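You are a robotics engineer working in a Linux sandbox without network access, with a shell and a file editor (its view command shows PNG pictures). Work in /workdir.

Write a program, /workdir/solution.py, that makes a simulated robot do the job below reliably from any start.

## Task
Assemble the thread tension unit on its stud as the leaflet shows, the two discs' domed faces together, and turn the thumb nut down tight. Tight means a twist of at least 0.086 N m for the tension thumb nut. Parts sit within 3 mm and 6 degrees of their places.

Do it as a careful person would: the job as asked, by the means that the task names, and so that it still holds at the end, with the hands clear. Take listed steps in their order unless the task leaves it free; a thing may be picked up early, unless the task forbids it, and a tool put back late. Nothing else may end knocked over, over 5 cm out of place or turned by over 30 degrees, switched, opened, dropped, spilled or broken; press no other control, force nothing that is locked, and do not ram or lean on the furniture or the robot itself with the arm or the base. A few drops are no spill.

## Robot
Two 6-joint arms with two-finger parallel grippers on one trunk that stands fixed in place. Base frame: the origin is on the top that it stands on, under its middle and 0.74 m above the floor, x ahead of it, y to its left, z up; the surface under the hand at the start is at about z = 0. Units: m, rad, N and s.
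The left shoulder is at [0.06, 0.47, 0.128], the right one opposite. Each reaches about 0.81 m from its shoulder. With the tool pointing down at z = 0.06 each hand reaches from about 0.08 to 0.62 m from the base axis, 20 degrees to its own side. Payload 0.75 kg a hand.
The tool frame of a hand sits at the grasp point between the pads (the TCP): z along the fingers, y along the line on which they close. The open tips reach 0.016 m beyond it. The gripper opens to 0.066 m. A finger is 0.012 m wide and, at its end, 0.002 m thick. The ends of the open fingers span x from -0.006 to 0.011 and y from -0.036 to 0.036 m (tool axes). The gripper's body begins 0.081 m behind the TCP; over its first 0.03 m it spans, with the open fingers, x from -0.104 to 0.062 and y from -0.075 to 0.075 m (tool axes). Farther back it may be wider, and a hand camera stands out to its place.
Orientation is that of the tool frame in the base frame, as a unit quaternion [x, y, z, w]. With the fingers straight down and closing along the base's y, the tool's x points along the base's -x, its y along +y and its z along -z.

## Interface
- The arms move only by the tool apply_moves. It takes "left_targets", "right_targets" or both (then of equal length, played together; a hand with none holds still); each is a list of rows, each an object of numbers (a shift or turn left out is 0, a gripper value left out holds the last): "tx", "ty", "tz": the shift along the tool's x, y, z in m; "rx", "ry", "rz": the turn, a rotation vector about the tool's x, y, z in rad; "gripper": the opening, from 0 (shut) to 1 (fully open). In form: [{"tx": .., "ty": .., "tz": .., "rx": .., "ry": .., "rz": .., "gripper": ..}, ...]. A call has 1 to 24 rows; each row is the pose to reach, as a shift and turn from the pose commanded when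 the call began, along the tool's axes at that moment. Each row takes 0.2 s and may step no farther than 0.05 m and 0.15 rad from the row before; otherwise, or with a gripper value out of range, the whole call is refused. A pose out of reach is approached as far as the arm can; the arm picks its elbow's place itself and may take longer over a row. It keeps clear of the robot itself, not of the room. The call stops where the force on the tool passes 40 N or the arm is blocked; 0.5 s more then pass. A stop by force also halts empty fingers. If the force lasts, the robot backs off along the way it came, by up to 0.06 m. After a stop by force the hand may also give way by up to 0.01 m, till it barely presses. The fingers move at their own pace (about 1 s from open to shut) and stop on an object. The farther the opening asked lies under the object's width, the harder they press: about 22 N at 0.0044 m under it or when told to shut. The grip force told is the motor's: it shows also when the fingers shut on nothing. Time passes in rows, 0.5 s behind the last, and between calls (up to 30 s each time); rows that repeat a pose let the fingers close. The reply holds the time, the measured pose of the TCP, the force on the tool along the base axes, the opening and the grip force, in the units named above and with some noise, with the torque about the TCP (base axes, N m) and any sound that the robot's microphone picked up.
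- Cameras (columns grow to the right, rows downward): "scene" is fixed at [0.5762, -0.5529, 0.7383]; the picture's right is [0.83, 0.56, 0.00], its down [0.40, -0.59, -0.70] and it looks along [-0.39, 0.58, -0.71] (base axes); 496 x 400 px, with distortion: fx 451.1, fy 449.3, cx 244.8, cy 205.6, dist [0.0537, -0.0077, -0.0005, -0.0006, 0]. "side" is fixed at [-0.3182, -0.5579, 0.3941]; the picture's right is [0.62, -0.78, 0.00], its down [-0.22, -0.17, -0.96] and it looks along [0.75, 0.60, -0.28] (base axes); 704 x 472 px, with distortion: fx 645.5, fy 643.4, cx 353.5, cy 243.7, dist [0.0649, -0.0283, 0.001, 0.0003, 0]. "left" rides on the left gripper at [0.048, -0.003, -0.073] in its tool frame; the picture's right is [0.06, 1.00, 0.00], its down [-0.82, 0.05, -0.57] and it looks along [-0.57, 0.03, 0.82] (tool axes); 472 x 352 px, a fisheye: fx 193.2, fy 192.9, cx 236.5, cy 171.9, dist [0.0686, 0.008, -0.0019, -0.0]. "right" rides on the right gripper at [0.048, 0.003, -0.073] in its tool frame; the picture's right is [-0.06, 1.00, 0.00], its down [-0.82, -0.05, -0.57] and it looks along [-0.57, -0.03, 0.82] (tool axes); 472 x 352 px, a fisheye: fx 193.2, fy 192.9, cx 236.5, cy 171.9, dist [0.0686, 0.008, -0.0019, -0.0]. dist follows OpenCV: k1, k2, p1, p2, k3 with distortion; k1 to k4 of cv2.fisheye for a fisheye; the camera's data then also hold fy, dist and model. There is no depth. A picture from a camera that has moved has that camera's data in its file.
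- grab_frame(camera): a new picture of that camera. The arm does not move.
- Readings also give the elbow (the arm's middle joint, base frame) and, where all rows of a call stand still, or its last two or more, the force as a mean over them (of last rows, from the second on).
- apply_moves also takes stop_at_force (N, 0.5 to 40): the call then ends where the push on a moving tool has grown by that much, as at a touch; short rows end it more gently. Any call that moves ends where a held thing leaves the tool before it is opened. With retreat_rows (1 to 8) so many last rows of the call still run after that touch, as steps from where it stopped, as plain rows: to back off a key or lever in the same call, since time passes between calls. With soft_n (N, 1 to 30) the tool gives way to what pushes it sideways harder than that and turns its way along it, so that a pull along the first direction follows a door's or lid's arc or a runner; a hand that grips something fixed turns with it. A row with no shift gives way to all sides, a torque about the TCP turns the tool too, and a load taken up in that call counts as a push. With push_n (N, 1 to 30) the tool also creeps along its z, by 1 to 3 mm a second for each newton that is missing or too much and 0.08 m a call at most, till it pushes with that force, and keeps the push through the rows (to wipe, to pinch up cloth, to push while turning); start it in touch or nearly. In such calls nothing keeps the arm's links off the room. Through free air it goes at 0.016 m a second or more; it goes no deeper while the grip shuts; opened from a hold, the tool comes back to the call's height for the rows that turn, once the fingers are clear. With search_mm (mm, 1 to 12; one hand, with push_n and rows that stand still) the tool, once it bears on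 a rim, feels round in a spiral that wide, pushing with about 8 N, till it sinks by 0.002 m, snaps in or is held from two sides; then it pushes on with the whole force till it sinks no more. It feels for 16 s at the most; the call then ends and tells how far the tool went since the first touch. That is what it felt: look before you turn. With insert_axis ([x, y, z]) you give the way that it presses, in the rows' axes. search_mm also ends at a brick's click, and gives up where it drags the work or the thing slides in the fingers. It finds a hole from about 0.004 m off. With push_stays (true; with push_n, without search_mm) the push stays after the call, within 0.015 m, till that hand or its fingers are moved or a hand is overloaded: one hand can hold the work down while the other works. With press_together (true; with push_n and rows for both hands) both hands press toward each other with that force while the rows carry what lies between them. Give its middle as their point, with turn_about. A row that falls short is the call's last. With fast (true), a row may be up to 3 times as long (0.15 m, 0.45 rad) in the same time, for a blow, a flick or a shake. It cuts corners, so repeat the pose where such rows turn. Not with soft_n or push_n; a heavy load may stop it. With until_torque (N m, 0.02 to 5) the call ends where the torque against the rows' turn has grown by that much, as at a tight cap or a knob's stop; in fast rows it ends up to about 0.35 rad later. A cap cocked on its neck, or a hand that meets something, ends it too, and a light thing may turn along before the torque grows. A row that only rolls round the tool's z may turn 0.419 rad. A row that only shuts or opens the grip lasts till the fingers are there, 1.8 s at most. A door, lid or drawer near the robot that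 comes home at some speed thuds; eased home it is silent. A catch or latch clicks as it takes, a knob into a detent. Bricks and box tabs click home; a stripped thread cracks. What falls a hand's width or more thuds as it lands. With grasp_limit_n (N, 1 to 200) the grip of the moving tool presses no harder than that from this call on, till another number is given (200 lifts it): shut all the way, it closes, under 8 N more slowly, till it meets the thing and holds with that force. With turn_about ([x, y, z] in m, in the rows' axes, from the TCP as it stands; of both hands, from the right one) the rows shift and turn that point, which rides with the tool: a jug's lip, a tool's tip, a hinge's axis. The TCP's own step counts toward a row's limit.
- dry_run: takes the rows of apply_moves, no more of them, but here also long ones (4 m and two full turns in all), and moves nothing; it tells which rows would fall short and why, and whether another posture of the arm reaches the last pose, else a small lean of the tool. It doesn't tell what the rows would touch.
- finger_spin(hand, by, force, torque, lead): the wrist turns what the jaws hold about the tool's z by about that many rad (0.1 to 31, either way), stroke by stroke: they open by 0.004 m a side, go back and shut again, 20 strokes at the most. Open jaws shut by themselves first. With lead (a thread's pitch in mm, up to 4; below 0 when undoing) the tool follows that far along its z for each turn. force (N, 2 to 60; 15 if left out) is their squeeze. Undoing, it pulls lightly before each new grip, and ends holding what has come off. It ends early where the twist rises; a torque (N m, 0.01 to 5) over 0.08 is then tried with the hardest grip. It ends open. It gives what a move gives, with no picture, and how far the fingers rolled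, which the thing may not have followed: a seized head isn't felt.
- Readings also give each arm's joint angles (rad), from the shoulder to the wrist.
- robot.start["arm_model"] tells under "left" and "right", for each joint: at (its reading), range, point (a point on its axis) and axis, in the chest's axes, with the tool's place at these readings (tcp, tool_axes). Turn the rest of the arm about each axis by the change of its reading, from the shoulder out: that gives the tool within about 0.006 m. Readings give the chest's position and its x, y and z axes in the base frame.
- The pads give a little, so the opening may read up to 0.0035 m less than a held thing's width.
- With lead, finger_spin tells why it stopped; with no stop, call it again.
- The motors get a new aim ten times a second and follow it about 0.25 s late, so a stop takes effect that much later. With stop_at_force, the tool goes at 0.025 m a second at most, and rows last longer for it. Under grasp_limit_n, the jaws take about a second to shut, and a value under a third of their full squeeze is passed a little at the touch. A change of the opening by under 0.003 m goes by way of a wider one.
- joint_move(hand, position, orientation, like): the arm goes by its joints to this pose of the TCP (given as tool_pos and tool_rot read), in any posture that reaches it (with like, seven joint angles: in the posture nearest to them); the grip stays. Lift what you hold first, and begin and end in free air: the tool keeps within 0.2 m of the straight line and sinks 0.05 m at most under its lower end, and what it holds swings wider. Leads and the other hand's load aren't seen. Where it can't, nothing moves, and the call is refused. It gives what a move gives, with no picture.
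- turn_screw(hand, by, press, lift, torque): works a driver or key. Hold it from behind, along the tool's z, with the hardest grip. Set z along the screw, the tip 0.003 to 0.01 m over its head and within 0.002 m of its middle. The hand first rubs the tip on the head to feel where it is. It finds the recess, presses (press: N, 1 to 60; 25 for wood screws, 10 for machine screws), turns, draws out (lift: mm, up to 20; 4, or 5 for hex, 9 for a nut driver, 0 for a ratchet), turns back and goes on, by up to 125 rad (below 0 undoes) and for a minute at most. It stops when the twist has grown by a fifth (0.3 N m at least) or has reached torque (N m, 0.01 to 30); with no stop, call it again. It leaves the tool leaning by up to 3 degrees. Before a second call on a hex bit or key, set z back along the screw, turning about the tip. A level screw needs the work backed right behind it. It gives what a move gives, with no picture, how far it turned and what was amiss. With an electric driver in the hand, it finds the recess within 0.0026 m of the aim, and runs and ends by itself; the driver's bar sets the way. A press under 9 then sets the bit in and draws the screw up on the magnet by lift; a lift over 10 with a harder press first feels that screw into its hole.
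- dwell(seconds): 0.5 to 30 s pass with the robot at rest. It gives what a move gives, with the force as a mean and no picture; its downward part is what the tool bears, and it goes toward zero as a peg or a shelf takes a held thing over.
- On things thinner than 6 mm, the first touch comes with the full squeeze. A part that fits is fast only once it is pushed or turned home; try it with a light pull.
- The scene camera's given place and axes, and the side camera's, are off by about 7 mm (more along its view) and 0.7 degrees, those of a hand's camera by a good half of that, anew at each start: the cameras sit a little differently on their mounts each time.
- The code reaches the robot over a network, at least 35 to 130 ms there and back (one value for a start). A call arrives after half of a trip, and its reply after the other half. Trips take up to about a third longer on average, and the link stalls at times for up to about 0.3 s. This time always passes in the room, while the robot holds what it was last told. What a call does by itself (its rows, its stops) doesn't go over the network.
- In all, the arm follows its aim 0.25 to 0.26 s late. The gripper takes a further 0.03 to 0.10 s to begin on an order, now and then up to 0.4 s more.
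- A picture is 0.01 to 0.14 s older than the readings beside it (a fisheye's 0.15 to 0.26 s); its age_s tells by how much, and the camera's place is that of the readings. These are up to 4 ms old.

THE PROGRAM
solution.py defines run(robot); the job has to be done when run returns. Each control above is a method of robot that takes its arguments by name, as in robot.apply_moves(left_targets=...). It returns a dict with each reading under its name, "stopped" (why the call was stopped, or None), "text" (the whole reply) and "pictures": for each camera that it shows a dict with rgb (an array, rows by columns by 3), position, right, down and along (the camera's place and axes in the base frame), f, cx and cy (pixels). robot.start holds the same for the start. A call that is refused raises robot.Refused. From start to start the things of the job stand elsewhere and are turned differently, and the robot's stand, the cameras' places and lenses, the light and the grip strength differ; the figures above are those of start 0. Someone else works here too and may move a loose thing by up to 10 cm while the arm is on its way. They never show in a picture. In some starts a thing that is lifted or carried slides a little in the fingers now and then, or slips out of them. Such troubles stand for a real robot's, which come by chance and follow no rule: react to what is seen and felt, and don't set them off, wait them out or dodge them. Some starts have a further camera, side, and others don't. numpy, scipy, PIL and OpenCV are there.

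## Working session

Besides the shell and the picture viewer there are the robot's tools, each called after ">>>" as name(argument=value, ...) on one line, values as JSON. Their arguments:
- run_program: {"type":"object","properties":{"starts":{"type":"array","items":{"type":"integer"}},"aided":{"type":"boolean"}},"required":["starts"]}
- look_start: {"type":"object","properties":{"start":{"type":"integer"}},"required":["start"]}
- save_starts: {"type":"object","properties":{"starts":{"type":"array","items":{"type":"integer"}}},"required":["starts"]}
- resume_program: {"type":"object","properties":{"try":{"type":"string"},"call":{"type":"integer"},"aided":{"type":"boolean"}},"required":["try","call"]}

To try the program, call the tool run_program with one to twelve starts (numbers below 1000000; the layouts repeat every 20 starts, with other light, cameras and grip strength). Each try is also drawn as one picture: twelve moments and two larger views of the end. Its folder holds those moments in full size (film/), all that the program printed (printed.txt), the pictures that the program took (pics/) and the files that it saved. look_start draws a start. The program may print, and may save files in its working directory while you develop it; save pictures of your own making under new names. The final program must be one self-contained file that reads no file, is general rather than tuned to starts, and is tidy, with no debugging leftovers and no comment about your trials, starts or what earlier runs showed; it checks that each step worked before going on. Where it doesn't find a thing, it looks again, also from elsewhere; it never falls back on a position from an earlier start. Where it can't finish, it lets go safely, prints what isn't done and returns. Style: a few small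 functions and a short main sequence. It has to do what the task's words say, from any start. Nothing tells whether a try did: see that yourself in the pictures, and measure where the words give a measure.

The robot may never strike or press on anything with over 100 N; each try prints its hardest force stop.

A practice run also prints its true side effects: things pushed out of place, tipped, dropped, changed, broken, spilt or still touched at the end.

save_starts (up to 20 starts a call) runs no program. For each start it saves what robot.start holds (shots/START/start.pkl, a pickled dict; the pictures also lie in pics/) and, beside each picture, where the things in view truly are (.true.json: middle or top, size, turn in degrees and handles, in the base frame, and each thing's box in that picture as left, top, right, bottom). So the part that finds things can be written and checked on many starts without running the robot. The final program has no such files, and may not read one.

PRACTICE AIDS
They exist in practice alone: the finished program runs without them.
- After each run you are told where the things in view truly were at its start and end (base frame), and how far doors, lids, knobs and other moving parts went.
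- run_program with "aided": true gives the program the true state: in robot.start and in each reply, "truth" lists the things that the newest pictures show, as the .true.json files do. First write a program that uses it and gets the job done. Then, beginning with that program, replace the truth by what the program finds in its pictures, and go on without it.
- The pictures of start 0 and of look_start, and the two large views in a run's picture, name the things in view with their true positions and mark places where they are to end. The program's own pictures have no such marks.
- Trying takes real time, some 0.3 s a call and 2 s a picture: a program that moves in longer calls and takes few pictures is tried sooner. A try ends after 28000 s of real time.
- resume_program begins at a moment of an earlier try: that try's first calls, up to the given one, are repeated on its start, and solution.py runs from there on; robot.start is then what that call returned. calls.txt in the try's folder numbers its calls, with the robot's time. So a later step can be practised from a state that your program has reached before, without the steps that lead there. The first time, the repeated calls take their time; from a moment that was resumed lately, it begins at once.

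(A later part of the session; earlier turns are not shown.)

View /workdir/v/a.png

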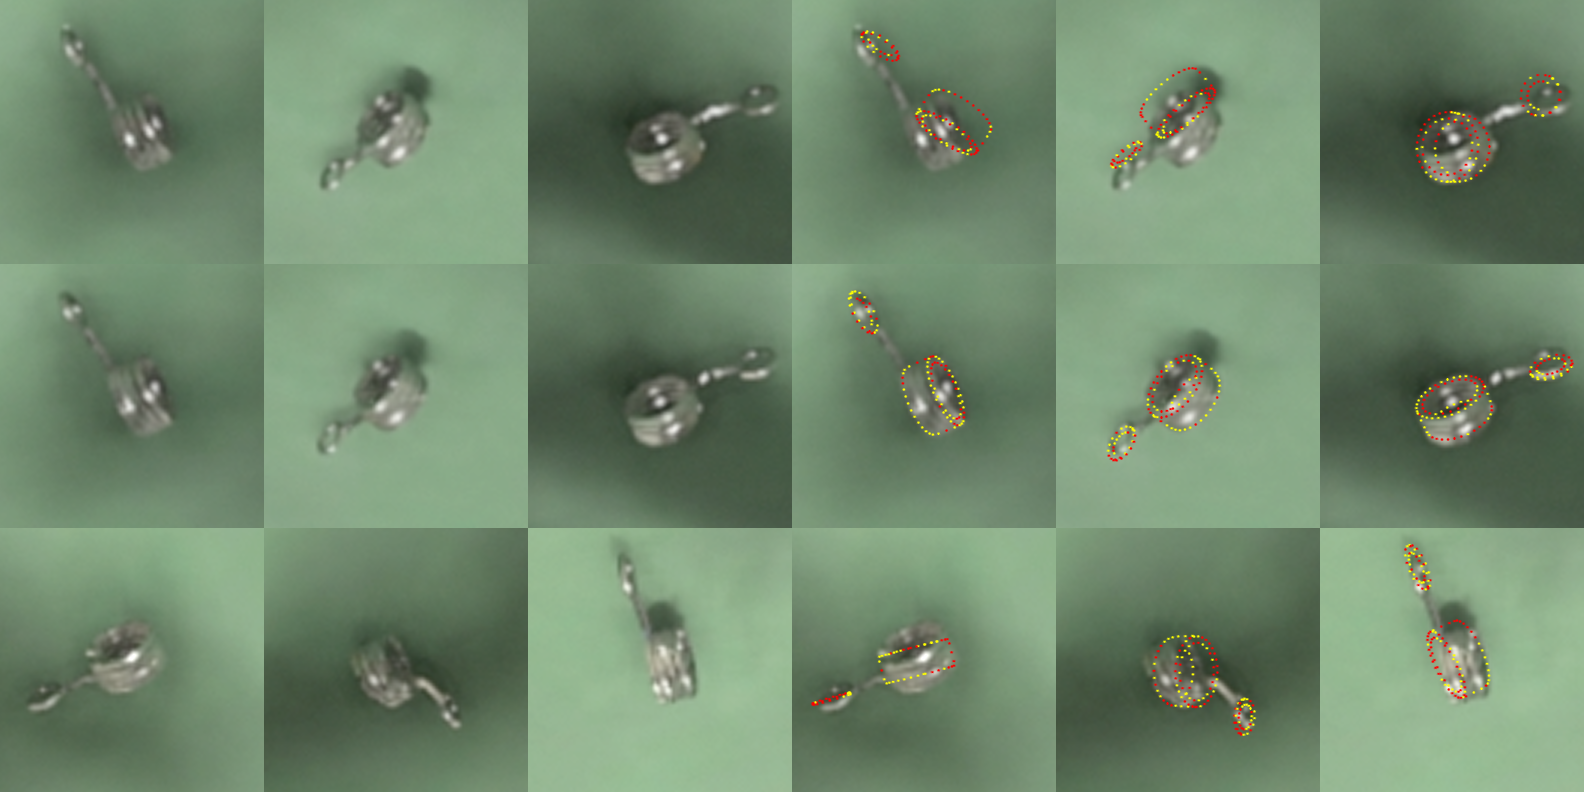

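```bash
cd /workdir && wc -l src/*.py && cat src/a_geom.py src/b_arm.py
```

```text
   80 src/a_geom.py
  209 src/b_arm.py
   83 src/c_shape.py
   80 src/d_kinds.py
  158 src/e_picture.py
  125 src/f_map.py
  145 src/g_search.py
  251 src/h_job.py
  235 src/i_hands.py
  260 src/j_job.py
 1626 total
import collections
import functools
import itertools

import cv2
import numpy as np
from scipy.spatial import ConvexHull
from scipy.spatial.distance import cdist
from scipy.spatial.transform import Rotation

X, Y, Z = np.eye(3)


# ---------------------------------------------------------------- poses (4 x 4, in mm)

def pose(place=(0, 0, 0), turn=None):
    T = np.eye(4)
    T[:3, 3] = place
    if turn is not None:
        T[:3, :3] = turn
    return T


def rot(vector):
    return cv2.Rodrigues(np.array(vector, float))[0]


def rotvec(R):
    sine = np.array([R[2, 1] - R[1, 2], R[0, 2] - R[2, 0], R[1, 0] - R[0, 1]])
    return unit(sine) * np.arctan2(norm(sine), np.trace(R[:3, :3]) - 1)


def spin(axis, degrees):
    return pose(turn=rot(axis * np.radians(degrees)))


def inv(T):
    return pose(-T[:3, :3].T @ T[:3, 3], T[:3, :3].T)


def apply(T, points):
    return np.asarray(points, float) @ T[:3, :3].T + T[:3, 3]


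def unit(v):
    return v / (norm(v)[..., None] + 1e-30)


def norm(v):
    return np.sqrt(np.einsum("...i,...i", v, v))


def angle(a, b):
    return np.degrees(np.arccos(np.clip(unit(a) @ unit(b), -1, 1)))


def nudged(T, d):
    """T shifted by d[:3] and turned by d[3:], both in its own axes."""
    return T @ pose(d[:3], rot(d[3:]))


def offset(A, B):
    """The d for which nudged(A, d) is B."""
    D = inv(A) @ B
    return np.r_[D[:3, 3], rotvec(D)]


def aimed(T, axis):
    """T turned the shortest way so that its z lies along axis."""
    cross = np.cross(T[:3, 2], axis)
    way = unit(cross) if norm(cross) > 1e-6 else T[:3, 0]
    return pose(T[:3, 3], rot(way * np.radians(angle(T[:3, 2], axis))) @ T[:3, :3])


def raised(T, by):
    return pose(Z * by) @ T


def tilt(T):
    return angle(T[:3, 2], Z)


# ---------------------------------------------------------------- the arms

OPEN = 66.0                                                     # mm between the open pads
PAD = np.array([3.4, 0, 16.0])                                  # the middle of the fingertips, in the tool's axes
FRICTION = np.array([2.5, 16.0, 6.5, 2.6, 3.0, 3.0]) * 1e-3    # rad by which each joint trails
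LOWEST = np.array([-2.9, -1.5, 0.3, -2.9, 0.3, -2.98])          # the joints' ranges, with a margin
HIGHEST = np.array([2.9, 1.35, 2.8, 2.9, 2.12, 2.98])


class Trouble(Exception):
    """A step did not work out."""


class Impasse(Trouble):
    """Trying again would only do harm."""


class Arm:
    """Kinematics of one arm, and moves that make up for the sag and friction of its joints."""

    def __init__(self, robot, name):
        self.robot, self.name = robot, name
        model, chest = robot.start["arm_model"][name], np.array(robot.start["chest position"])
        points = 1000 * (np.array([model["point"][i] for i in (1, 3, 5)] + [model["tcp"]]) + chest)
        self.shoulder, self.links = points[0], norm(np.diff(points, axis=0))
        self.side = np.sign(self.shoulder[1])
        self.error = np.zeros(18)       # of the joints' zeros, of the camera's mount, and the joints' play
        self.drift = np.zeros(6)        # -1..1: the way each joint moved last
        self.aim = None                 # the pose last commanded, while it is known
        self.note(robot.start)
        self.mount = inv(self.forward(self.reading)) @ camera_pose(robot.start["pictures"][name])

    def note(self, reply):
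        turn = Rotation.from_quat(reply[self.name + "_tool_rot"]).as_matrix()
        self.reading = self.inverse(pose(1000 * np.array(reply[self.name + "_tool_pos"]), turn))
        self.width = 1000 * reply[self.name + "_width"]
        self.force = np.array(reply[self.name + "_ft_force"])
        self.twist = turn[:, 2] @ reply[self.name + "_wrist_torque"]
        return reply

    @property
    def joints(self):
        return self.reading + self.error[:6] + self.error[12:]

    @property
    def pose(self):
        return self.forward(self.joints)

    @property
    def camera(self):
        return self.camera_at(self.reading)

    def camera_at(self, reading):
        return self.forward(reading + self.error[:6] + self.error[12:]) @ nudged(self.mount, self.error[6:12])

    def frames(self, q):
        T, frames = pose(self.shoulder), []
        for axis, turn, length in zip((Z, Y, Y, Z, Y, Z), q, (0, *self.links[:2], 0, 0, self.links[2])):
            T = T @ pose(turn=rot(axis * turn)) @ pose(Z * length)
            frames.append(T)
        return frames

    def forward(self, q):
        return self.frames(q)[-1]

    def inverse(self, T):
        upper, fore, hand = self.links
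        wrist = T[:3, 3] - hand * T[:3, 2] - self.shoulder
        elbow = np.arccos(np.clip((wrist @ wrist - upper ** 2 - fore ** 2) / (2 * upper * fore), -1, 1))
        swing = np.arctan2(wrist[1], wrist[0])
        lift = np.arctan2(norm(wrist[:2]), wrist[2]) - np.arctan2(fore * np.sin(elbow), upper + fore * np.cos(elbow))
        R = (rot(Z * swing) @ rot(Y * (lift + elbow))).T @ T[:3, :3]
        return np.array([swing, lift, elbow, np.arctan2(R[1, 2], R[0, 2]),
                         np.arccos(np.clip(R[2, 2], -1, 1)), np.arctan2(R[2, 1], -R[2, 0])])

    def ease(self, T):
        """How far all joints are from the ends of their ranges at T."""
        q = self.inverse(T)
        return min(np.min(q - LOWEST), np.min(HIGHEST - q))

    def reaches(self, T, margin=0.0):
        return self.ease(T) > margin

    def facing(self, place, turn=0.0, lean=0.0):
        """The tool at place, fingers down, camera toward the shoulder; turned, and leant (+: camera higher)."""
        heading = np.degrees(np.arctan2(place[1] - self.shoulder[1], place[0] - self.shoulder[0]))
        return pose(place) @ spin(Z, heading + turn) @ spin(Y, 180 + lean)

    def command(self, q):
        """The pose to ask for so that the joints truly come to q."""
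        reach = norm((self.frames(q)[2][:3, 3] - self.shoulder)[:2])
        sag = np.array([0, -4.5e-5 * reach, -7.3e-3, 0, 0, 0])
        return self.forward(q - self.joints + self.reading + sag + FRICTION * self.drift)

    def play(self, path, grip=None):
        """Run through the joint angles of path, one row each."""
        aims, last, self.drift = [self.known_aim()], self.joints, np.zeros(6)
        for q in path:
            self.drift, last = np.clip(self.drift + (q - last) / 0.0007, -1, 1), q
            step = offset(aims[-1], self.command(q))
            count = int(max(norm(step[:3]) / 48, norm(step[3:]) / 0.145)) + 1
            aims += [nudged(aims[-1], step * (i + 1) / count) for i in range(count)]
        for first in range(1, len(aims), 24):
            self.send([offset(self.aim, T) for T in aims[first:first + 24]], grip)

    def send(self, steps, grip=None, **options):
        """One call of apply_moves, with rows of mm and rad from the present aim."""
        rows = [dict(zip(("tx", "ty", "tz", "rx", "ry", "rz"), map(float, np.r_[d[:3] / 1000, d[3:]]))) for d in steps]
        if grip is not None:
            rows = [dict(row, gripper=float(np.clip(grip / OPEN, 0, 1))) for row in rows]
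        reply = self.note(self.robot.apply_moves(**{self.name + "_targets": rows}, **options))
        self.aim = None if self.aim is None or reply["stopped"] else nudged(self.aim, steps[-1])
        if reply["stopped"] and not options:
            raise Trouble(f"the {self.name} arm was stopped: {reply['stopped']}")
        return reply

    def known_aim(self):
        """Rows count from the last command; if that is not known, the present pose is commanded."""
        if self.aim is None:
            self.drift[:] = 0
            aim = self.command(self.joints)
            self.note(self.robot.joint_move(hand=self.name, position=(aim[:3, 3] / 1000).tolist(),
                                            orientation=Rotation.from_matrix(aim[:3, :3]).as_quat().tolist()))
            self.aim = aim
        return self.aim

    def line(self, goal, step, start=None):
        """Joint angles along the straight way to goal; the wrist rolls the way that its range allows."""
        start = self.pose if start is None else start
        first, last = self.inverse(start), self.inverse(goal)
        turn = np.abs(last - first)
        count = int(max(norm(goal[:3, 3] - start[:3, 3]) / step,
                        (turn[[0, 3, 5]].sum() + np.radians(angle(start[:3, 2], goal[:3, 2]))) / 0.12)) + 1
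        path = []
        for share in np.arange(1, count + 1) / count:
            q = first + (last - first) * share
            T = pose(start[:3, 3] + (goal[:3, 3] - start[:3, 3]) * share, self.forward(q)[:3, :3])
            path.append(self.inverse(T))
        return path

    def go(self, *goals, step=35.0, grip=None):
        """Move through the poses on straight lines, step mm a row."""
        path, start = [], self.pose
        for goal in goals:
            if not self.reaches(goal, -0.08):
                raise Trouble(f"the {self.name} arm does not reach there")
            path += self.line(goal, step, start)
            path, start = path + path[-1:], goal
        self.play(path, grip)
        if norm(self.pose[:3, 3] - goals[-1][:3, 3]) > 8:       # held back on the way
            self.aim = None

    def arrive(self, goal, tolerance=0.8, step=10.0):
        """The joints stick and slip, so a short move may have to be repeated."""
        for _ in range(5):
            self.go(goal, step=step)
            miss = norm(self.pose[:3, 3] - goal[:3, 3])
            if miss < tolerance:
                break
            if miss > 3.5:
                self.aim = None

    def leant(self, T, pivot, most=60):
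        """T leant outward about pivot as far as the reach demands, if most degrees will do."""
        axis = -self.facing(pivot)[:3, 1]
        tries = (pose(pivot) @ spin(axis, lean) @ pose(-pivot) @ T for lean in range(0, most + 1, 2))
        return next(filter(self.reaches, tries), T)

    def aloft(self, T, height):
        """T lifted to height at least."""
        lifted = raised(T, max(height - T[2, 3], 0))
        lifted = self.leant(lifted, lifted[:3, 3])
        return lifted if self.reaches(lifted) else T

    def travel(self, goal, height, grip=None):
        """Up, across at height, and down to goal."""
        self.go(self.aloft(self.pose, height), self.aloft(goal, height), goal, grip=grip)

    def steer(self, held, goal):
        """Joint angles at which held (a pose in the tool's axes) is at goal, by the shoulder's lift and the wrist."""
        def miss(q):
            return offset(goal, self.forward(q) @ held)[[0, 1, 2, 5]]
        q, free = self.joints, np.eye(6)[[1, 3, 4, 5]]
        slopes = np.array([miss(q + 1e-4 * d) - miss(q) for d in free]).T / 1e-4
        return q - np.linalg.solve(slopes, miss(q)) @ free

    def wiggle(self, radius, press):
        """Circle once with the wrist about the present aim, which sinks by press (both in mm)."""
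        q = self.inverse(self.known_aim()) + np.eye(6)[1] * press / norm(self.aim[:3, 3] - self.shoulder)
        turns = 2 * radius + np.arange(10) * np.pi / 4
        swings = np.c_[np.zeros((10, 3)), np.cos(turns), np.sin(turns), 3 * np.cos(2 * turns)] * radius / self.links[2]
        self.send([offset(self.aim, self.forward(q + swing)) for swing in (*swings, 0)])

    def roll(self, **options):
        """Roll by nearly half a turn about the middle of the fingertips; the wrist makes the small circle that this takes."""
        q, turns = self.inverse(self.known_aim()), 0.14 * np.arange(23)
        circle = np.c_[np.sin(q[5] + turns) / np.sin(q[4]), np.cos(q[5] + turns)] * PAD[0] / (self.links[2] + PAD[2])
        swings = np.c_[np.zeros((23, 3)), circle[0] - circle, turns]
        return self.send([offset(self.aim, self.forward(q + swing)) for swing in swings[1:]], **options)

    def grip(self, width, **options):
        self.send([np.zeros(6)] * 2, width, **options)


def camera_pose(data):
    axes = np.array([data["right"], data["down"], data["along"]]).T
    return pose(1000 * np.array(data["position"]), Rotation.from_matrix(axes).as_matrix())
```

```bash
cd /workdir && cat src/c_shape.py src/d_kinds.py
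```

```text
# ---------------------------------------------------------------- shapes

class Solid:
    """The convex hull of some corners, with points along its edges and its rims (radius, z, x; a bore's comes first)."""

    def __init__(self, corners, spacing=2.0, rims=()):
        self.corners, self.rims = np.array(corners, float), rims
        hull, rows = ConvexHull(self.corners), []
        self.planes = np.unique(hull.equations.round(5), axis=0)
        for face, k in np.ndindex(len(hull.simplices), 3):
            one, two = hull.equations[[face, hull.neighbors[face, k]]]
            if face < hull.neighbors[face, k] and one[:3] @ two[:3] < 0.9999:
                a, b = self.corners[np.delete(hull.simplices[face], k)]
                count = int(norm(b - a) / spacing) + 1
                rows += [np.r_[a + (b - a) * (i + 0.5) / count, unit(b - a), one, two] for i in range(count)]
        for radius, z, x in rims:
            rows += [np.r_[radius * way + [x, 0, z], np.cross(Z, way), 0, 0, 0, 1, 0, 0, 0, -1] for way in unit(ring(1, 0, count=int(14 + 1.5 * radius)))]
        self.points, self.tangents, self.one, self.two = np.split(np.array(rows), [3, 6, 10], axis=1)

    def outline(self, eye):
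        """Which of the points lie on a contour or a sharp edge, seen from eye."""
        one, two = self.one @ np.r_[eye, 1] > 0, self.two @ np.r_[eye, 1] > 0
        return (one != two) | (one & ((self.one[:, :3] * self.two[:, :3]).sum(1) < 0.7))

    def gap(self, points):
        """About how far outside the points lie."""
        return (points @ self.planes[:, :3].T + self.planes[:, 3]).max(-1)

    def hides(self, eye, points, margin):
        """Whether the solid, grown by margin, stands between eye and each point."""
        near, far = (p @ self.planes[:, :3].T + self.planes[:, 3] - margin for p in (points, eye))
        cross = near / (near - far + 1e-12)
        enter = np.where(near > 0, np.where(far < 0, cross, 2), 0).max(1)
        leave = np.where(far > 0, np.where(near < 0, cross, -1), 1).min(1)
        hidden = enter < leave
        for radius, _, x in self.rims[:1]:
            ends = points + np.array([enter, leave])[..., None] * (eye - points)
            hidden &= norm(ends[..., :2] - [x, 0]).max(0) > radius - margin
        return hidden


def ring(radius, z, x=0.0, count=32):
    turns = (np.arange(count) + 0.5) * 2 * np.pi / count
    return np.c_[np.cos(turns), np.sin(turns), 0 * turns] * radius / np.cos(np.pi / count) + [x, 0, z]


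def turned(*profile, x=0.0, rims=()):
    """A round solid through (radius, z) pairs."""
    count = 32 if max(profile)[0] > 8 else 16
    corners = np.vstack([ring(radius, z, x, count) for radius, z in profile])
    return Solid(corners, max(2.0, max(profile)[0] / 4), [(radius, z, x) for radius, z in rims])


def box(xs, ys, zs, spacing=2.0, rims=()):
    return Solid([(x, y, z) for x in xs for y in ys for z in zs], spacing, rims)


class Shape:
    """Solids that form one thing."""

    def __init__(self, *solids):
        self.solids = solids
        self.corners = np.vstack([solid.corners for solid in solids])
        self.points = np.vstack([solid.points for solid in solids])
        self.bare = [sum(other.gap(solid.points) < 0.05 for other in solids) == 1 for solid in solids]

    def hides(self, eye, points, margin=-0.04):
        return np.any([solid.hides(eye, points, margin) for solid in self.solids], axis=0)

    def edges(self, eye):
        """Points and directions of the edges that show from eye."""
        shown = [bare & solid.outline(eye) for solid, bare in zip(self.solids, self.bare)]
        points = np.vstack([solid.points[keep] for solid, keep in zip(self.solids, shown)])
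        tangents = np.vstack([solid.tangents[keep] for solid, keep in zip(self.solids, shown)])
        seen = ~self.hides(eye, points)
        return points[seen], tangents[seen]

    def gap(self, other, T):
        """About how far it is to the other shape at T."""
        theirs, mine = apply(T, other.points), apply(inv(T), self.points)
        return min([solid.gap(theirs).min() for solid in self.solids] + [solid.gap(mine).min() for solid in other.solids])


# A place to hold a thing by, the ways round in which the fingers can take it there, and how far they must lean from its top.
Grip = collections.namedtuple("Grip", "x z width turns lean", defaults=[range(0, 360, 15), 0])
ALONG = (0, 180, 30, -30, 150, -150)


class Kind:
    """One kind of thing: z is its axis, x points to its eye, tab or pin."""

    def __init__(self, name, *solids, seat=0.0, looks=None, grips=(), eye=None):
        self.name, self.shape = name, Shape(*solids)
        self.seat = seat        # its height in the assembly, over the foot of the block
        self.looks = looks      # its tints as seen from above, and how much it stands out
        self.grips = grips      # the best first
        self.eye = eye          # the z of its hole for the pin, if it has one
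        self.keyed = eye is not None
        self.radius = self.shape.corners[:, 1].max()
        self.middle = (self.shape.corners.min(0) + self.shape.corners.max(0)) / 2


def disc(height):
    """A tension disc; height maps a distance from its flat side to z."""
    return turned(*[(radius, height(z)) for radius, z in ((15, 0.1), (15, 0.8), (11, 2.8), (5, 3.8))],
                  rims=[(radius, height(z)) for radius, z in ((3.7, 3.8), (3.4, 0.1), (5.0, 0.1), (13.3, 0.1))])


PIN, PIN_TOP, STUD_TOP = 22.0, 59.0, 104.0
BLOCK = Kind("block", box((-48.7, 48.7), (-38.8, 38.8), (0.8, 27), 5),
             Solid([p for z in (27, 31) for p in (*ring(21, z), *ring(9, z, PIN))], 5),
             turned((3, 31), (3, STUD_TOP - 1), (2.1, STUD_TOP)), turned((1.9, 31), (1.9, PIN_TOP - 0.9), (1.1, PIN_TOP), x=PIN))
SLAB = Shape(BLOCK.shape.solids[0])
BARREL = Kind("spring barrel", turned((12.9, 0.4), (12.9, 9.5), rims=[(3.5, 0.4)]), turned((5, 9.5), (5, 17.6), rims=[(3.5, 17.6)]),
              seat=31, looks=(-1.0, 0.06, -0.18, 0.89), grips=[Grip(0, 5.5, 25)])
CHECK_SPRING = Kind("check spring", turned((7.5, 1.0), (7.5, 6.7), rims=[(6.15, 6.7), (6.15, 1.0)]),
                    turned((4.35, 6.8), (4.35, 7.2), x=PIN, rims=[(3, 7.2)]),
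                    seat=41, looks=(0.06, 0.08, -0.24, 0.72), grips=[Grip(0, 5.5, 15, ALONG), Grip(0, 0.5, 15, (90, -90), 70)], eye=6.5)
GUARD = Kind("thread guard", turned((14.9, 0), (14.9, 1.7), rims=[(3.9, 1.7), (3.9, 0)]),
             box((10, 29), (-5.9, 5.9), (0, 1.7), rims=[(2.8, 1.7, PIN), (2.8, 0, PIN)]), box((28.5, 29.9), (-5.9, 5.9), (0, 12.5)),
             seat=49.5, looks=(-0.05, 0.17, -0.58, 0.87), grips=[Grip(28.7, 6, 12, (0, 180)), Grip(0, 1, 30, ALONG)], eye=0.0)
LOWER_DISC = Kind("lower disc", disc(lambda z: z), seat=51, looks=(-0.17, 0.08, -0.17, 0.96), grips=[Grip(0, 0.8, 30)])
UPPER_DISC = Kind("upper disc", disc(lambda z: 4 - z), seat=55, looks=(-0.17, 0.08, -0.17, 0.96), grips=[Grip(0, 3, 30)])
RELEASE_WASHER = Kind("release washer", turned((10.8, 0.6), (10.8, 3.7), rims=[(3.5, 3.7), (3.5, 0.6)]),
                      seat=59, looks=(-0.25, 0.34, -0.48, 0.9), grips=[Grip(0, 2, 21)])
BEEHIVE = Kind("beehive spring", turned((9.1, 0.4), (9.6, 1.1), (5.7, 12.7), (4.8, 13.3), rims=[(4.55, 13.3)]),
               seat=63, looks=(-0.55, -0.11, 0.08, 0.63), grips=[Grip(0, 1.5, 20)])
STOP_WASHER = Kind("stop washer", turned((9, 0.7), (9, 3.3), rims=[(3.45, 3.3), (3.45, 0.7)]),
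                   seat=77, looks=(-1.0, 0.05, -0.22, 0.52), grips=[Grip(0, 2, 18)])
DIAL = Kind("numbered dial", turned((17.45, 0.5), (14.7, 11.8), rims=[(3.5, 11.8), (3.5, 0.5)]),
            seat=81, looks=(0.12, 0.02, -0.12, 0.99), grips=[Grip(0, 2, 34)])
NUT = Kind("thumb nut", turned((11.3, 4), (11.3, 13.7), rims=[(3.1, 13.7)]), turned((7.4, 0), (7.4, 3.85), rims=[(3.9, 0)]),
           seat=93, looks=(-0.3, 0.22, -0.78, 0.91), grips=[Grip(0, 8, 24)])
PARTS = [BARREL, CHECK_SPRING, GUARD, LOWER_DISC, UPPER_DISC, RELEASE_WASHER, BEEHIVE, STOP_WASHER, DIAL, NUT]


def jaws(sections, width, spacing):
    """A solid on either side, through rectangles (x from, x to, y from, y to, z)."""
    return [Solid([(x, side * (width / 2 + y), s[4]) for s in sections for x in s[:2] for y in s[2:4]], spacing)
            for side in (1, -1)]


@functools.lru_cache(None)
def fingers(width):
    """The two wedges of the fingers, in the tool's axes."""
    sections = ((-1.5, 8.3, 0, 1.3, 16), (-17.1, 19.8, 3.9, 13.4, -30))
    return Shape(*jaws(sections, width, 3))


@functools.lru_cache(None)
def palm(width):
    """What lies behind the fingers."""
    sections = ((-17, 20, 3, 14, -28), (-26, 27, 4, 50, -55), (-70, 27, 4, 50, -82))
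    return Shape(*jaws(sections, width, 8), box((-104, -15), (-75, 75), (-111, -66), 25))


@functools.lru_cache(None)
def hand(width):
    """All of a hand that may run into something."""
    return Shape(*fingers(width).solids, *palm(width).solids[:2], box((-104, 62), (-75, 75), (-150, -81), 12),
                 box((32, 72), (-24, 24), (-90, -60), 8))
```

```bash
cd /workdir && cat src/e_picture.py src/f_map.py src/g_search.py
```

```text
# ---------------------------------------------------------------- pictures

# The pose found, the information that the edges hold about it, the share of them found, and a score for comparing fits.
Fit = collections.namedtuple("Fit", "pose information share score")
FELT_TINT = np.array([0, -0.28, -0.27])
DRAWS = np.r_[np.zeros((1, 6)), 1.2 * np.random.default_rng(1).standard_normal((120, 6))]


def felt_like(tints):
    return (tints[..., 1] < -0.18) & (tints[..., 2] < -0.12)


class Picture:
    """A picture of a hand's camera. Points and poses are in the camera's axes."""

    def __init__(self, data, arm):
        self.arm, self.reading, self.rgb = arm, arm.reading, data["rgb"].astype(np.float32)
        self.screens = []       # the shapes, with their poses, that may hide something
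        self.seen = {}          # the fits of the things that were looked for
        self.focal, self.centre = np.array([data["f"], data["fy"]]), np.array([data["cx"], data["cy"]])
        self.lens = np.r_[data["dist"][::-1], 1]
        smooth = cv2.GaussianBlur(self.rgb, (0, 0), 0.8)
        level = np.sqrt(cv2.GaussianBlur(self.rgb.mean(2), (0, 0), 2) + 10)[..., None]
        dx, dy = (cv2.Sobel(smooth, -1, *order) / (8 * level) for order in ((1, 0), (0, 1)))
        xx, xy, yy = (dx * dx).sum(2), (dx * dy).sum(2), (dy * dy).sum(2)
        slope, strength = 0.5 * np.arctan2(2 * xy, xx - yy), np.sqrt(xx + yy)
        strength = strength / (strength + 1.0) * np.clip(2 * strength / (cv2.dilate(strength, None) + 1e-6) - 1, 0, 1)
        self.balance = np.zeros(3)
        tints = self.tints(self.rgb)
        felt = felt_like(tints)
        self.balance = np.median(tints[felt], axis=0) - FELT_TINT if felt.sum() > 2000 else np.array([4.8, 0, 0])
        self.contrast = np.array([strength * np.cos(slope - k * np.pi / 8) ** 8 for k in range(8)], np.float32)

    @property
    def camera(self):
        return self.arm.camera_at(self.reading)

    def project(self, points):
        off_axis = norm(points[..., :2]) + 1e-9
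        theta = np.arctan2(off_axis, points[..., 2])
        bent = theta * np.polyval(self.lens, np.minimum(theta, 1.5) ** 2)
        return self.centre + self.focal * points[..., :2] * (bent / off_axis)[..., None]

    def ray(self, pixels):
        flat, angles = (pixels - self.centre) / self.focal, np.linspace(0, 1.5, 300)
        theta = np.interp(norm(flat), angles * np.polyval(self.lens, angles ** 2), angles)[..., None]
        return np.concatenate([unit(flat) * np.sin(theta), np.cos(theta)], -1)

    def shows(self, pixels):
        inside = (pixels > 3).all(-1) & (pixels < np.array(self.rgb.shape[1::-1]) - 4).all(-1)
        return inside & (norm(pixels - self.centre) < 222)

    def colours(self, pixels):
        grid = pixels.astype(np.float32).reshape(len(pixels), -1, 2)
        found = cv2.remap(self.rgb, grid, None, cv2.INTER_CUBIC, borderMode=cv2.BORDER_REPLICATE)
        return found.reshape(pixels.shape[:-1] + (3,))

    def tints(self, colours):
        """Brightness, redness and blueness, on a log scale that is set by the felt."""
        return np.log(np.maximum(colours, 0) + 5) @ np.array([[0, 1, 0], [1, -1, -1], [0, 0, 1]]) - self.balance

    def silhouette(self, *things):
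        """1 where the shapes, each at its pose, are in the picture."""
        mask = np.zeros(self.rgb.shape[:2], np.uint8)
        for shape, T in things:
            for solid in shape.solids:
                cv2.fillConvexPoly(mask, cv2.convexHull(self.project(apply(T, solid.points)).round().astype(np.int32)), 1)
        return mask

    def salience(self, shape, T):
        """0 to 1: how much the colours differ between the two sides of the shape's outline."""
        mask, brush = self.silhouette((shape, T)), np.ones((5, 5))
        inner, outer = (np.sqrt(self.rgb[band > 0] + 10) for band in (mask - cv2.erode(mask, brush), cv2.dilate(mask, brush) - mask))
        if not len(inner) * len(outer):
            return 0.0
        step = norm(inner.mean(0) - outer.mean(0)) ** 2
        return step / (step + 2 * (inner.var(0) + outer.var(0)).sum() + 1e-9)

    def trace(self, T, points, tangents):
        """Pixels and normals of the edges of a thing at T."""
        pixels = self.project(apply(T, points))
        along = unit(self.project(apply(T, points + 0.1 * tangents)) - pixels)
        return pixels, np.c_[along[:, 1], -along[:, 0]]

    def edges(self, shape, T):
        """The edges of shape at T that are in the picture and not behind one of the screens."""
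        points, tangents = shape.edges(inv(T)[:3, 3])
        seen = self.shows(self.project(apply(T, points)))
        for screen, place in self.screens:
            if screen is not shape:
                seen &= ~screen.hides(inv(place)[:3, 3], apply(inv(place) @ T, points), 0.7)
        return points[seen], tangents[seen]

    def slide(self, pixels, normals, reach):
        """For each shift by up to reach pixels, how well the edges match the picture's."""
        kinds = np.round(np.arctan2(normals[:, 1], normals[:, 0]) * 8 / np.pi).astype(int) % 8
        span, (height, width) = np.arange(-reach, reach + 1), self.rgb.shape[:2]
        columns, rows = np.round(pixels).astype(int).T[:, :, None] + span
        return self.contrast[kinds[:, None, None], rows.clip(0, height - 1)[:, :, None],
                             columns.clip(0, width - 1)[:, None, :]].mean(0)

    def seek(self, pixels, normals, reach):
        """How far along each normal the picture has an edge, and how clear that is (0..1)."""
        steps = np.arange(-reach - 1, reach + 1.01, 0.5)
        lines = pixels[:, None] + steps[:, None] * normals[:, None]
        values = sum(self.colours(lines + side * normals[:, None, ::-1] * [1, -1]) for side in (-0.7, 0, 0.7)) / 3
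        slope = norm(values[:, 2:] - values[:, :-2]) / np.sqrt(values.mean((1, 2)) + 10)[:, None]
        before, at, after, steps = slope[:, :-2], slope[:, 1:-1], slope[:, 2:], steps[2:-2]
        merit = ((at >= before) & (at > after)) * np.minimum(at, 1 + 0.2 * at) * np.exp(-(steps / reach) ** 2)
        best = np.arange(len(merit)), merit.argmax(1)
        fine = 0.25 * np.clip((before - after) / (before - 2 * at + after - 1e-9), -1, 1)
        return (steps + fine)[best], np.clip((merit[best] > 0) * (at[best] - 0.25) / 0.8, 0, 1)

    def hunt(self, T, doubt, points, tangents, moves):
        """Pixels where the edges match best, among the poses that doubt allows around T."""
        shift = moves.mean(0)
        spread = shift @ doubt @ shift.T + np.eye(2)
        warp = ((moves - shift) @ doubt * (moves - shift)).sum((1, 2)).mean()
        reach, centre = int(min(3 * np.sqrt(spread.diagonal().max()), 45)), self.project(apply(T, points)).mean(0)
        shifts = np.stack(np.meshgrid(*[np.arange(-reach, reach + 1)] * 2), -1)
        likely, found = np.exp(-(shifts @ np.linalg.inv(spread) * shifts).sum(-1) / 40), []
        for draw in DRAWS[:int(min(1 + 12 * warp, len(DRAWS)))]:
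            pixels, normals = self.trace(nudged(T, np.linalg.cholesky(doubt) @ draw), points, tangents)
            pixels += centre - pixels.mean(0)
            some = slice(None, None, 1 + len(points) // 90)
            merit = self.slide(pixels[some], normals[some], reach) * likely
            found.append((merit.max(), pixels + shifts.reshape(-1, 2)[merit.argmax()]))
        return max(found, key=lambda pair: pair[0])[1]

    def fit(self, shape, guess, doubt):
        """Lay shape on the picture's edges, from the pose guess with the covariance doubt."""
        T, stiffness, hunted = guess, np.linalg.inv(doubt), None
        for reach in (0, 0, 3, 2, 1.5, 1.5):
            if hunted is None or reach == 2:
                points, tangents = self.edges(shape, T)
                if len(points) < 12:
                    return Fit(guess, np.zeros((6, 6)), 0.0, 0.0)
            pixels, normals = self.trace(T, points, tangents)
            moves = np.stack([self.project(apply(nudged(T, d), points)) - pixels for d in 1e-4 * np.eye(6)], -1) / 1e-4
            if hunted is None:
                hunted = self.hunt(T, doubt, points, tangents, moves)
            misses, clear = self.seek(pixels, normals, reach) if reach else (((hunted - pixels) * normals).sum(1), 1)
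            slopes, step, scale = (moves * normals[..., None]).sum(1), np.zeros(6), 0.25 * reach or 1.0
            for width in scale * np.array([4 if reach else 99, 2, 1.4, 1, 1]):
                weights = clear / (1 + ((misses - slopes @ step) / width) ** 2) ** 2 / (4 * scale ** 2)
                information = slopes.T * weights @ slopes
                pull = slopes.T * weights @ misses - stiffness @ offset(guess, T)
                step = np.linalg.solve(information + stiffness, pull)
            T = nudged(T, step)
        lengths, found = self.lengths(T, pixels), clear * np.exp(-((misses - slopes @ step) / 0.7) ** 4)
        return Fit(T, information, found @ lengths / lengths.sum(), (found - 0.4) @ lengths)

    def lengths(self, T, pixels):
        """How many mm of edge each of the pixels stands for."""
        crowd = np.exp(-np.minimum(cdist(pixels, pixels, "sqeuclidean") / 6.25, 20)).sum(1)
        return 4.4 / crowd * norm(T[:3, 3]) / self.focal[0]


# ---------------------------------------------------------------- what is known

ARM_DOUBT = np.r_[np.radians([1.5] * 6), 2.5, 2.5, 4.5, np.radians([0.3] * 3)]
PLAY = np.radians([0.04, 0.04, 0.05, 0.12, 0.12, 0.12])     # of the joints: errors that change with the posture


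def sigmas(across, up, tip, turn):
    return np.r_[across, across, up, np.radians([tip, tip, turn])]


class Thing:
    """A thing of some kind, whose pose counts from its holder: an arm, the block or the base."""

    def __init__(self, kind):
        self.kind, self.rest, self.holder, self.error = kind, None, None, np.zeros(6)
        self.grip = None        # where the fingers hold it
        self.misses = []        # the poses of the tool in which they failed to

    @property
    def pose(self):
        T = nudged(self.rest, self.error)
        return self.holder.pose @ T if self.holder else T

    @property
    def known(self):
        return self.rest is not None

    @property
    def middle(self):
        return apply(self.pose, self.kind.middle)

    def forget(self):
        self.rest = self.holder = None


class Map:
    """A Kalman filter over the errors of both arms and the poses of all things."""

    def __init__(self, arms, things):
        self.arms, self.things, self.slots, size = arms, things, {}, 0
        for member in arms + things:
            self.slots[member] = np.arange(size, size + len(member.error))
            size += len(member.error)
        self.cov = np.zeros((size, size))
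        self.posture = {arm: arm.reading for arm in arms}
        self.slack = 0.0        # mm and degrees by which a single picture is mistrusted
        for arm in arms:
            self.cov[self.slots[arm], self.slots[arm]] = np.r_[ARM_DOUBT, PLAY] ** 2

    def put(self, thing, T, doubt, holder=None):
        """Forget what was known of the thing; it is at T in the base frame now."""
        slots = self.slots[thing]
        thing.rest, thing.holder, thing.error = inv(holder.pose) @ T if holder else T, holder, np.zeros(6)
        self.cov[slots], self.cov[:, slots] = 0, 0
        self.cov[slots, slots] = doubt ** 2

    def loosen(self, thing, doubt):
        self.cov[self.slots[thing], self.slots[thing]] += doubt ** 2

    def sway(self, thing, T):
        """The thing may have moved about as far as to T, or the opposite way."""
        way = offset(thing.pose, T)
        self.cov[np.ix_(self.slots[thing], self.slots[thing])] += np.outer(way, way)

    def follow(self, picture):
        """The farther an arm has moved since its last picture, the less is known of the play in its joints."""
        arm = picture.arm
        kept, slots = np.exp(-0.15 - norm(picture.reading - self.posture[arm]) / 0.3), self.slots[arm][12:]
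        self.posture[arm] = picture.reading
        arm.error[12:] *= kept
        self.cov[slots] *= kept
        self.cov[:, slots] *= kept
        self.cov[slots, slots] += (1 - kept ** 2) * PLAY ** 2

    def slopes(self, function, *members):
        """How the pose that function gives changes with the errors of the members."""
        T, slopes = function(), np.zeros((6, len(self.cov)))
        for member in set(members) - {None}:
            for i, slot in enumerate(self.slots[member]):
                member.error[i] += 1e-5
                slopes[:, slot] = offset(T, function()) / 1e-5
                member.error[i] -= 1e-5
        return slopes

    def correct(self, slopes, pull, weight):
        gain = self.cov @ slopes.T
        for member, slots in self.slots.items():
            member.error += gain[slots] @ pull
        self.cov -= gain @ weight @ gain.T
        self.cov = (self.cov + self.cov.T) / 2

    def impose(self, thing, T, doubt):
        """Take as a measurement that the thing is at T."""
        slopes = self.slopes(lambda: thing.pose, thing, thing.holder)
        weight = np.linalg.inv(slopes @ self.cov @ slopes.T + np.diag(doubt ** 2))
        self.correct(slopes, weight @ offset(thing.pose, T), weight)

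    def screens(self, arm):
        """What may hide a thing from the arm's camera: shapes with their poses in its axes."""
        view = inv(arm.camera)
        hands = [(part(round(other.width)), view @ other.pose) for other in self.arms for part in (fingers, palm)
                 if other is arm or norm(other.pose[:3, 3] - arm.pose[:3, 3]) < 150]
        return hands + [(thing.kind.shape, view @ thing.pose) for thing in self.things
                        if thing.known and (thing.holder or thing.kind is BLOCK)]

    def match(self, picture, shape, place, *members):
        """Fit shape, expected at place(), to the picture, and learn from it if it fits."""
        def view():
            return inv(picture.camera) @ place()
        guess, slopes = view(), self.slopes(view, picture.arm, *members)
        depth = np.r_[inv(guess)[:3, 3], 0, 0, 0]
        flaw = 0.15 / np.abs(shape.corners[:, :2]).max()        # of the shape, as a share of its size
        noise = np.diag(np.repeat([0.1, flaw], 3) ** 2 + (self.slack * sigmas(1, 1, 1, 1)) ** 2) + np.outer(depth, depth) * flaw ** 2
        doubt = slopes @ self.cov @ slopes.T + noise
        fit = picture.fit(shape, guess, doubt)
        pull = np.linalg.solve(doubt, offset(guess, fit.pose))
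        if fit.share < 0.42 or pull @ offset(guess, fit.pose) > 30:
            return None
        self.correct(slopes, pull, np.linalg.solve(np.eye(6) + fit.information @ doubt, fit.information))
        return fit

    def see(self, picture, thing):
        return self.match(picture, thing.kind.shape, lambda: thing.pose, thing, thing.holder)


# ---------------------------------------------------------------- searching

FELT, PEG = 12.0, 9.0       # heights of the board and of a peg's shoulder on it
CELL = 2.0
GRID = np.stack(np.meshgrid(np.arange(40, 510, CELL), np.arange(-410, 410, CELL), [0], indexing="ij"), -1)[:, :, 0]
AXES = [rot(Z * 2.4 * i) @ rot(X * np.arccos(1 - (i + 0.5) / 50)) @ Z for i in range(100)]      # evenly spread directions
Spot = collections.namedtuple("Spot", "place looks new")


def opened(image, size):
    """The image without what is narrower than size cells."""
    return cv2.morphologyEx(image.astype(np.float32), cv2.MORPH_OPEN, cv2.getStructuringElement(cv2.MORPH_ELLIPSE, (size, size)))


def among(place, places, distance):
    return any(norm((place - other)[:2]) < distance for other in places)


class TopView:
    """Pictures laid together on a level plane, each counting most where it looks straight down."""

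    def __init__(self, pictures, height):
        self.points, layers = GRID + Z * height, []
        for picture in pictures:
            camera = picture.camera
            pixels = picture.project(apply(inv(camera), self.points)).astype(np.float32)
            covered = cv2.dilate(picture.silhouette(*picture.screens), np.ones((9, 9))).astype(np.float32)
            shown = picture.shows(pixels) * (1 - cv2.remap(covered, pixels, None, cv2.INTER_LINEAR))
            tints = picture.tints(picture.colours(pixels))
            around = (cv2.medianBlur(np.clip(128 + 100 * tints, 0, 255).astype(np.uint8), 33) - 128.0) / 100
            odd = np.clip(norm((tints - around) / [0.8, 0.22, 0.22]), 0, 1) * ~felt_like(tints)
            layers.append(np.dstack([tints, odd, odd * 0 + 1]) * (shown * unit(camera[:3, 3] - self.points)[..., 2] ** 10)[..., None])
        total = sum(layers)
        self.seen = total[..., 4] > 0.01
        self.tints, self.odd = total[..., :3] / (total[..., 4:] + 1e-9), self.seen * total[..., 3] / (total[..., 4] + 1e-9)

    def board(self):
        """The felt board, as a solid."""
        felt = opened(self.seen & felt_like(self.tints), 9) > 0
        if not felt.any():
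            raise Trouble("the board is not in sight")
        middle, size, turn = cv2.minAreaRect(self.points[felt][:, :2].astype(np.float32))
        return Solid([(x, y, z) for x, y in cv2.boxPoints((middle, np.add(size, 10), turn)) for z in (-99, 99)], 500)

    def slabs(self):
        """The middles of the grey patches that are large enough for the block, the likeliest first."""
        grey = self.seen & (np.abs(self.tints[..., 1]) < 0.14) & (self.tints[..., 2] > -0.17)
        count, labels = cv2.connectedComponents(opened(cv2.medianBlur(grey.astype(np.uint8), 5), 19).astype(np.uint8))
        patches = [self.points[labels == label] for label in range(1, count)]
        patches.sort(key=lambda patch: abs(np.log(len(patch) * CELL ** 2 / 8500)) + norm(patch.mean(0) - GRID.mean((0, 1))) / 200)
        return [patch.mean(0) for patch in patches]

    def spots(self, earlier):
        """The small things that stand out from their surroundings; those that the earlier view lacks are new."""
        new = self.peaks(np.maximum(self.odd - cv2.dilate(earlier.odd, np.ones((5, 5))), 0), True)
        return new + [spot for spot in self.peaks(self.odd, False) if not among(spot.place, [other.place for other in new], 12)]

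    def peaks(self, odd, new):
        filled = -opened(-odd, 5)
        odd = cv2.GaussianBlur(opened(filled, 5), (0, 0), 3)
        peaks = (odd > 0.27) & (odd == cv2.dilate(odd, np.ones((13, 13))))
        peaks[:8] = peaks[-6:] = peaks[:, :8] = peaks[:, -8:] = False
        looks = np.dstack([cv2.GaussianBlur(self.tints, (0, 0), 1.5), odd])
        return [Spot(*pair, new) for pair in zip(self.points[peaks], looks[peaks])]


def strangeness(kind, spot):
    return norm(np.subtract(spot.looks, kind.looks) / [0.3, 0.09, 0.11, 0.14])


def has_colour(pictures, part):
    points = apply(part.pose, ring(0.7 * part.kind.radius, part.kind.middle[2]))
    tints = [picture.tints(picture.colours(picture.project(apply(inv(picture.camera), points)))) for picture in pictures]
    return norm((np.median(tints, (0, 1)) - part.kind.looks[:3])[1:]) < 0.3


def resting(shape, T, levels):
    """T raised or lowered until the shape stands on the nearest of the levels."""
    bottom = apply(T, shape.corners)[:, 2].min() - shape.corners[:, 2].min()
    return raised(T, min(np.subtract(levels, bottom), key=abs))


def settled(shape, T, levels):
    """As resting, and laid flat if it is nearly so."""
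    return resting(shape, aimed(T, Z * np.sign(T[2, 2])) if abs(T[2, 2]) > 0.995 else T, levels)


def ranked(fits):
    return sorted(fits, key=lambda fit: fit.score)


def likeliest(pictures, shape, guesses, reach, few):
    """The few of the guessed poses whose edges match the pictures most, when shifted by up to reach mm."""
    def merit(picture, T):
        points, tangents = picture.edges(shape, T)
        if len(points) < 12:
            return 0
        pixels, normals = picture.trace(T, points, tangents)
        some, pixel_reach = slice(None, None, 1 + len(points) // 120), int(reach * picture.focal[0] / norm(T[:3, 3])) + 1
        return (picture.slide(pixels[some], normals[some], pixel_reach).max() - 0.08) * picture.lengths(T, pixels).sum()
    return sorted(guesses, key=lambda T: sum(merit(picture, inv(picture.camera) @ T) for picture in pictures))[-few:]


def fit_all(pictures, shape, T, doubt):
    """Fit shape to one picture after the other, twice round. The pose is in the base frame."""
    cov, fits = np.diag(doubt ** 2), []
    for picture in pictures * 2:
        cov = cov + np.diag(sigmas(1, 1, 0.3, 0.3) ** 2)
        fits.append(picture.fit(shape, inv(picture.camera) @ T, cov))
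        if fits[-1].share > 0.4:
            T, cov = picture.camera @ fits[-1].pose, np.linalg.inv(np.linalg.inv(cov) + fits[-1].information)
    fits = fits[len(pictures):]
    return Fit(T, None, np.mean([fit.share for fit in fits]), np.mean([fit.score for fit in fits]))


def right_way_round(pictures, T):
    """The block's outline is the same both ways round; only the pin tells them apart."""
    return ranked(fit_all(pictures, BLOCK.shape, T @ spin(Z, turn), sigmas(2, 4, 2, 1)) for turn in (0, 180))[-1]


def explain(pictures, kind, place, levels, flat):
    """Fits of a part of this kind that lies flat, or aslant, near place; the best comes last, and upright has the benefit."""
    def merit(fit):
        afloat = abs(resting(kind.shape, fit.pose, levels)[2, 3] - fit.pose[2, 3])
        return fit.score * (1 + 0.1 * (abs(fit.pose[2, 2]) > 0.997) + 0.04 * fit.pose[2, 2]) - max(afloat - 2.5, 0)

    body, tip = Shape(*kind.shape.solids[:1]) if kind.keyed else kind.shape, 1 if flat else 9
    middle = pose(Z * body.corners[:, 2].mean())
    guesses = [resting(body, aimed(pose(place), axis) @ inv(middle), [level])
               for axis, level in (itertools.product((Z, -Z), levels) if flat else itertools.product(AXES, [np.mean(levels[:2])]))]
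    fits = [fit_all(pictures, body, T, sigmas(5, 1.5 if flat else 5, tip, 1)) for T in likeliest(pictures, body, guesses, 10, 6)]
    if kind.keyed:
        turns = [fit.pose @ middle @ spin(X, flip) @ spin(Z, turn) @ inv(middle)
                 for fit in sorted(fits, key=merit)[-3:] for flip in (0, 180) for turn in range(0, 360, 9)]
        fits = [fit_all(pictures, kind.shape, T, sigmas(1.5, 1.5, tip / 2, 4)) for T in likeliest(pictures, kind.shape, turns, 1.5, 6)]
    return ranked(fit._replace(score=merit(fit)) for fit in fits)


def clearest(pictures, shape, fits):
    """A pose that is free to tilt may also fit edges within the thing; its outline tells the true one."""
    def salience(fit):
        return np.mean([picture.salience(shape, inv(picture.camera) @ fit.pose) for picture in pictures])
    return max(fits, key=lambda fit: fit.score * np.sqrt(0.15 + salience(fit)))
```

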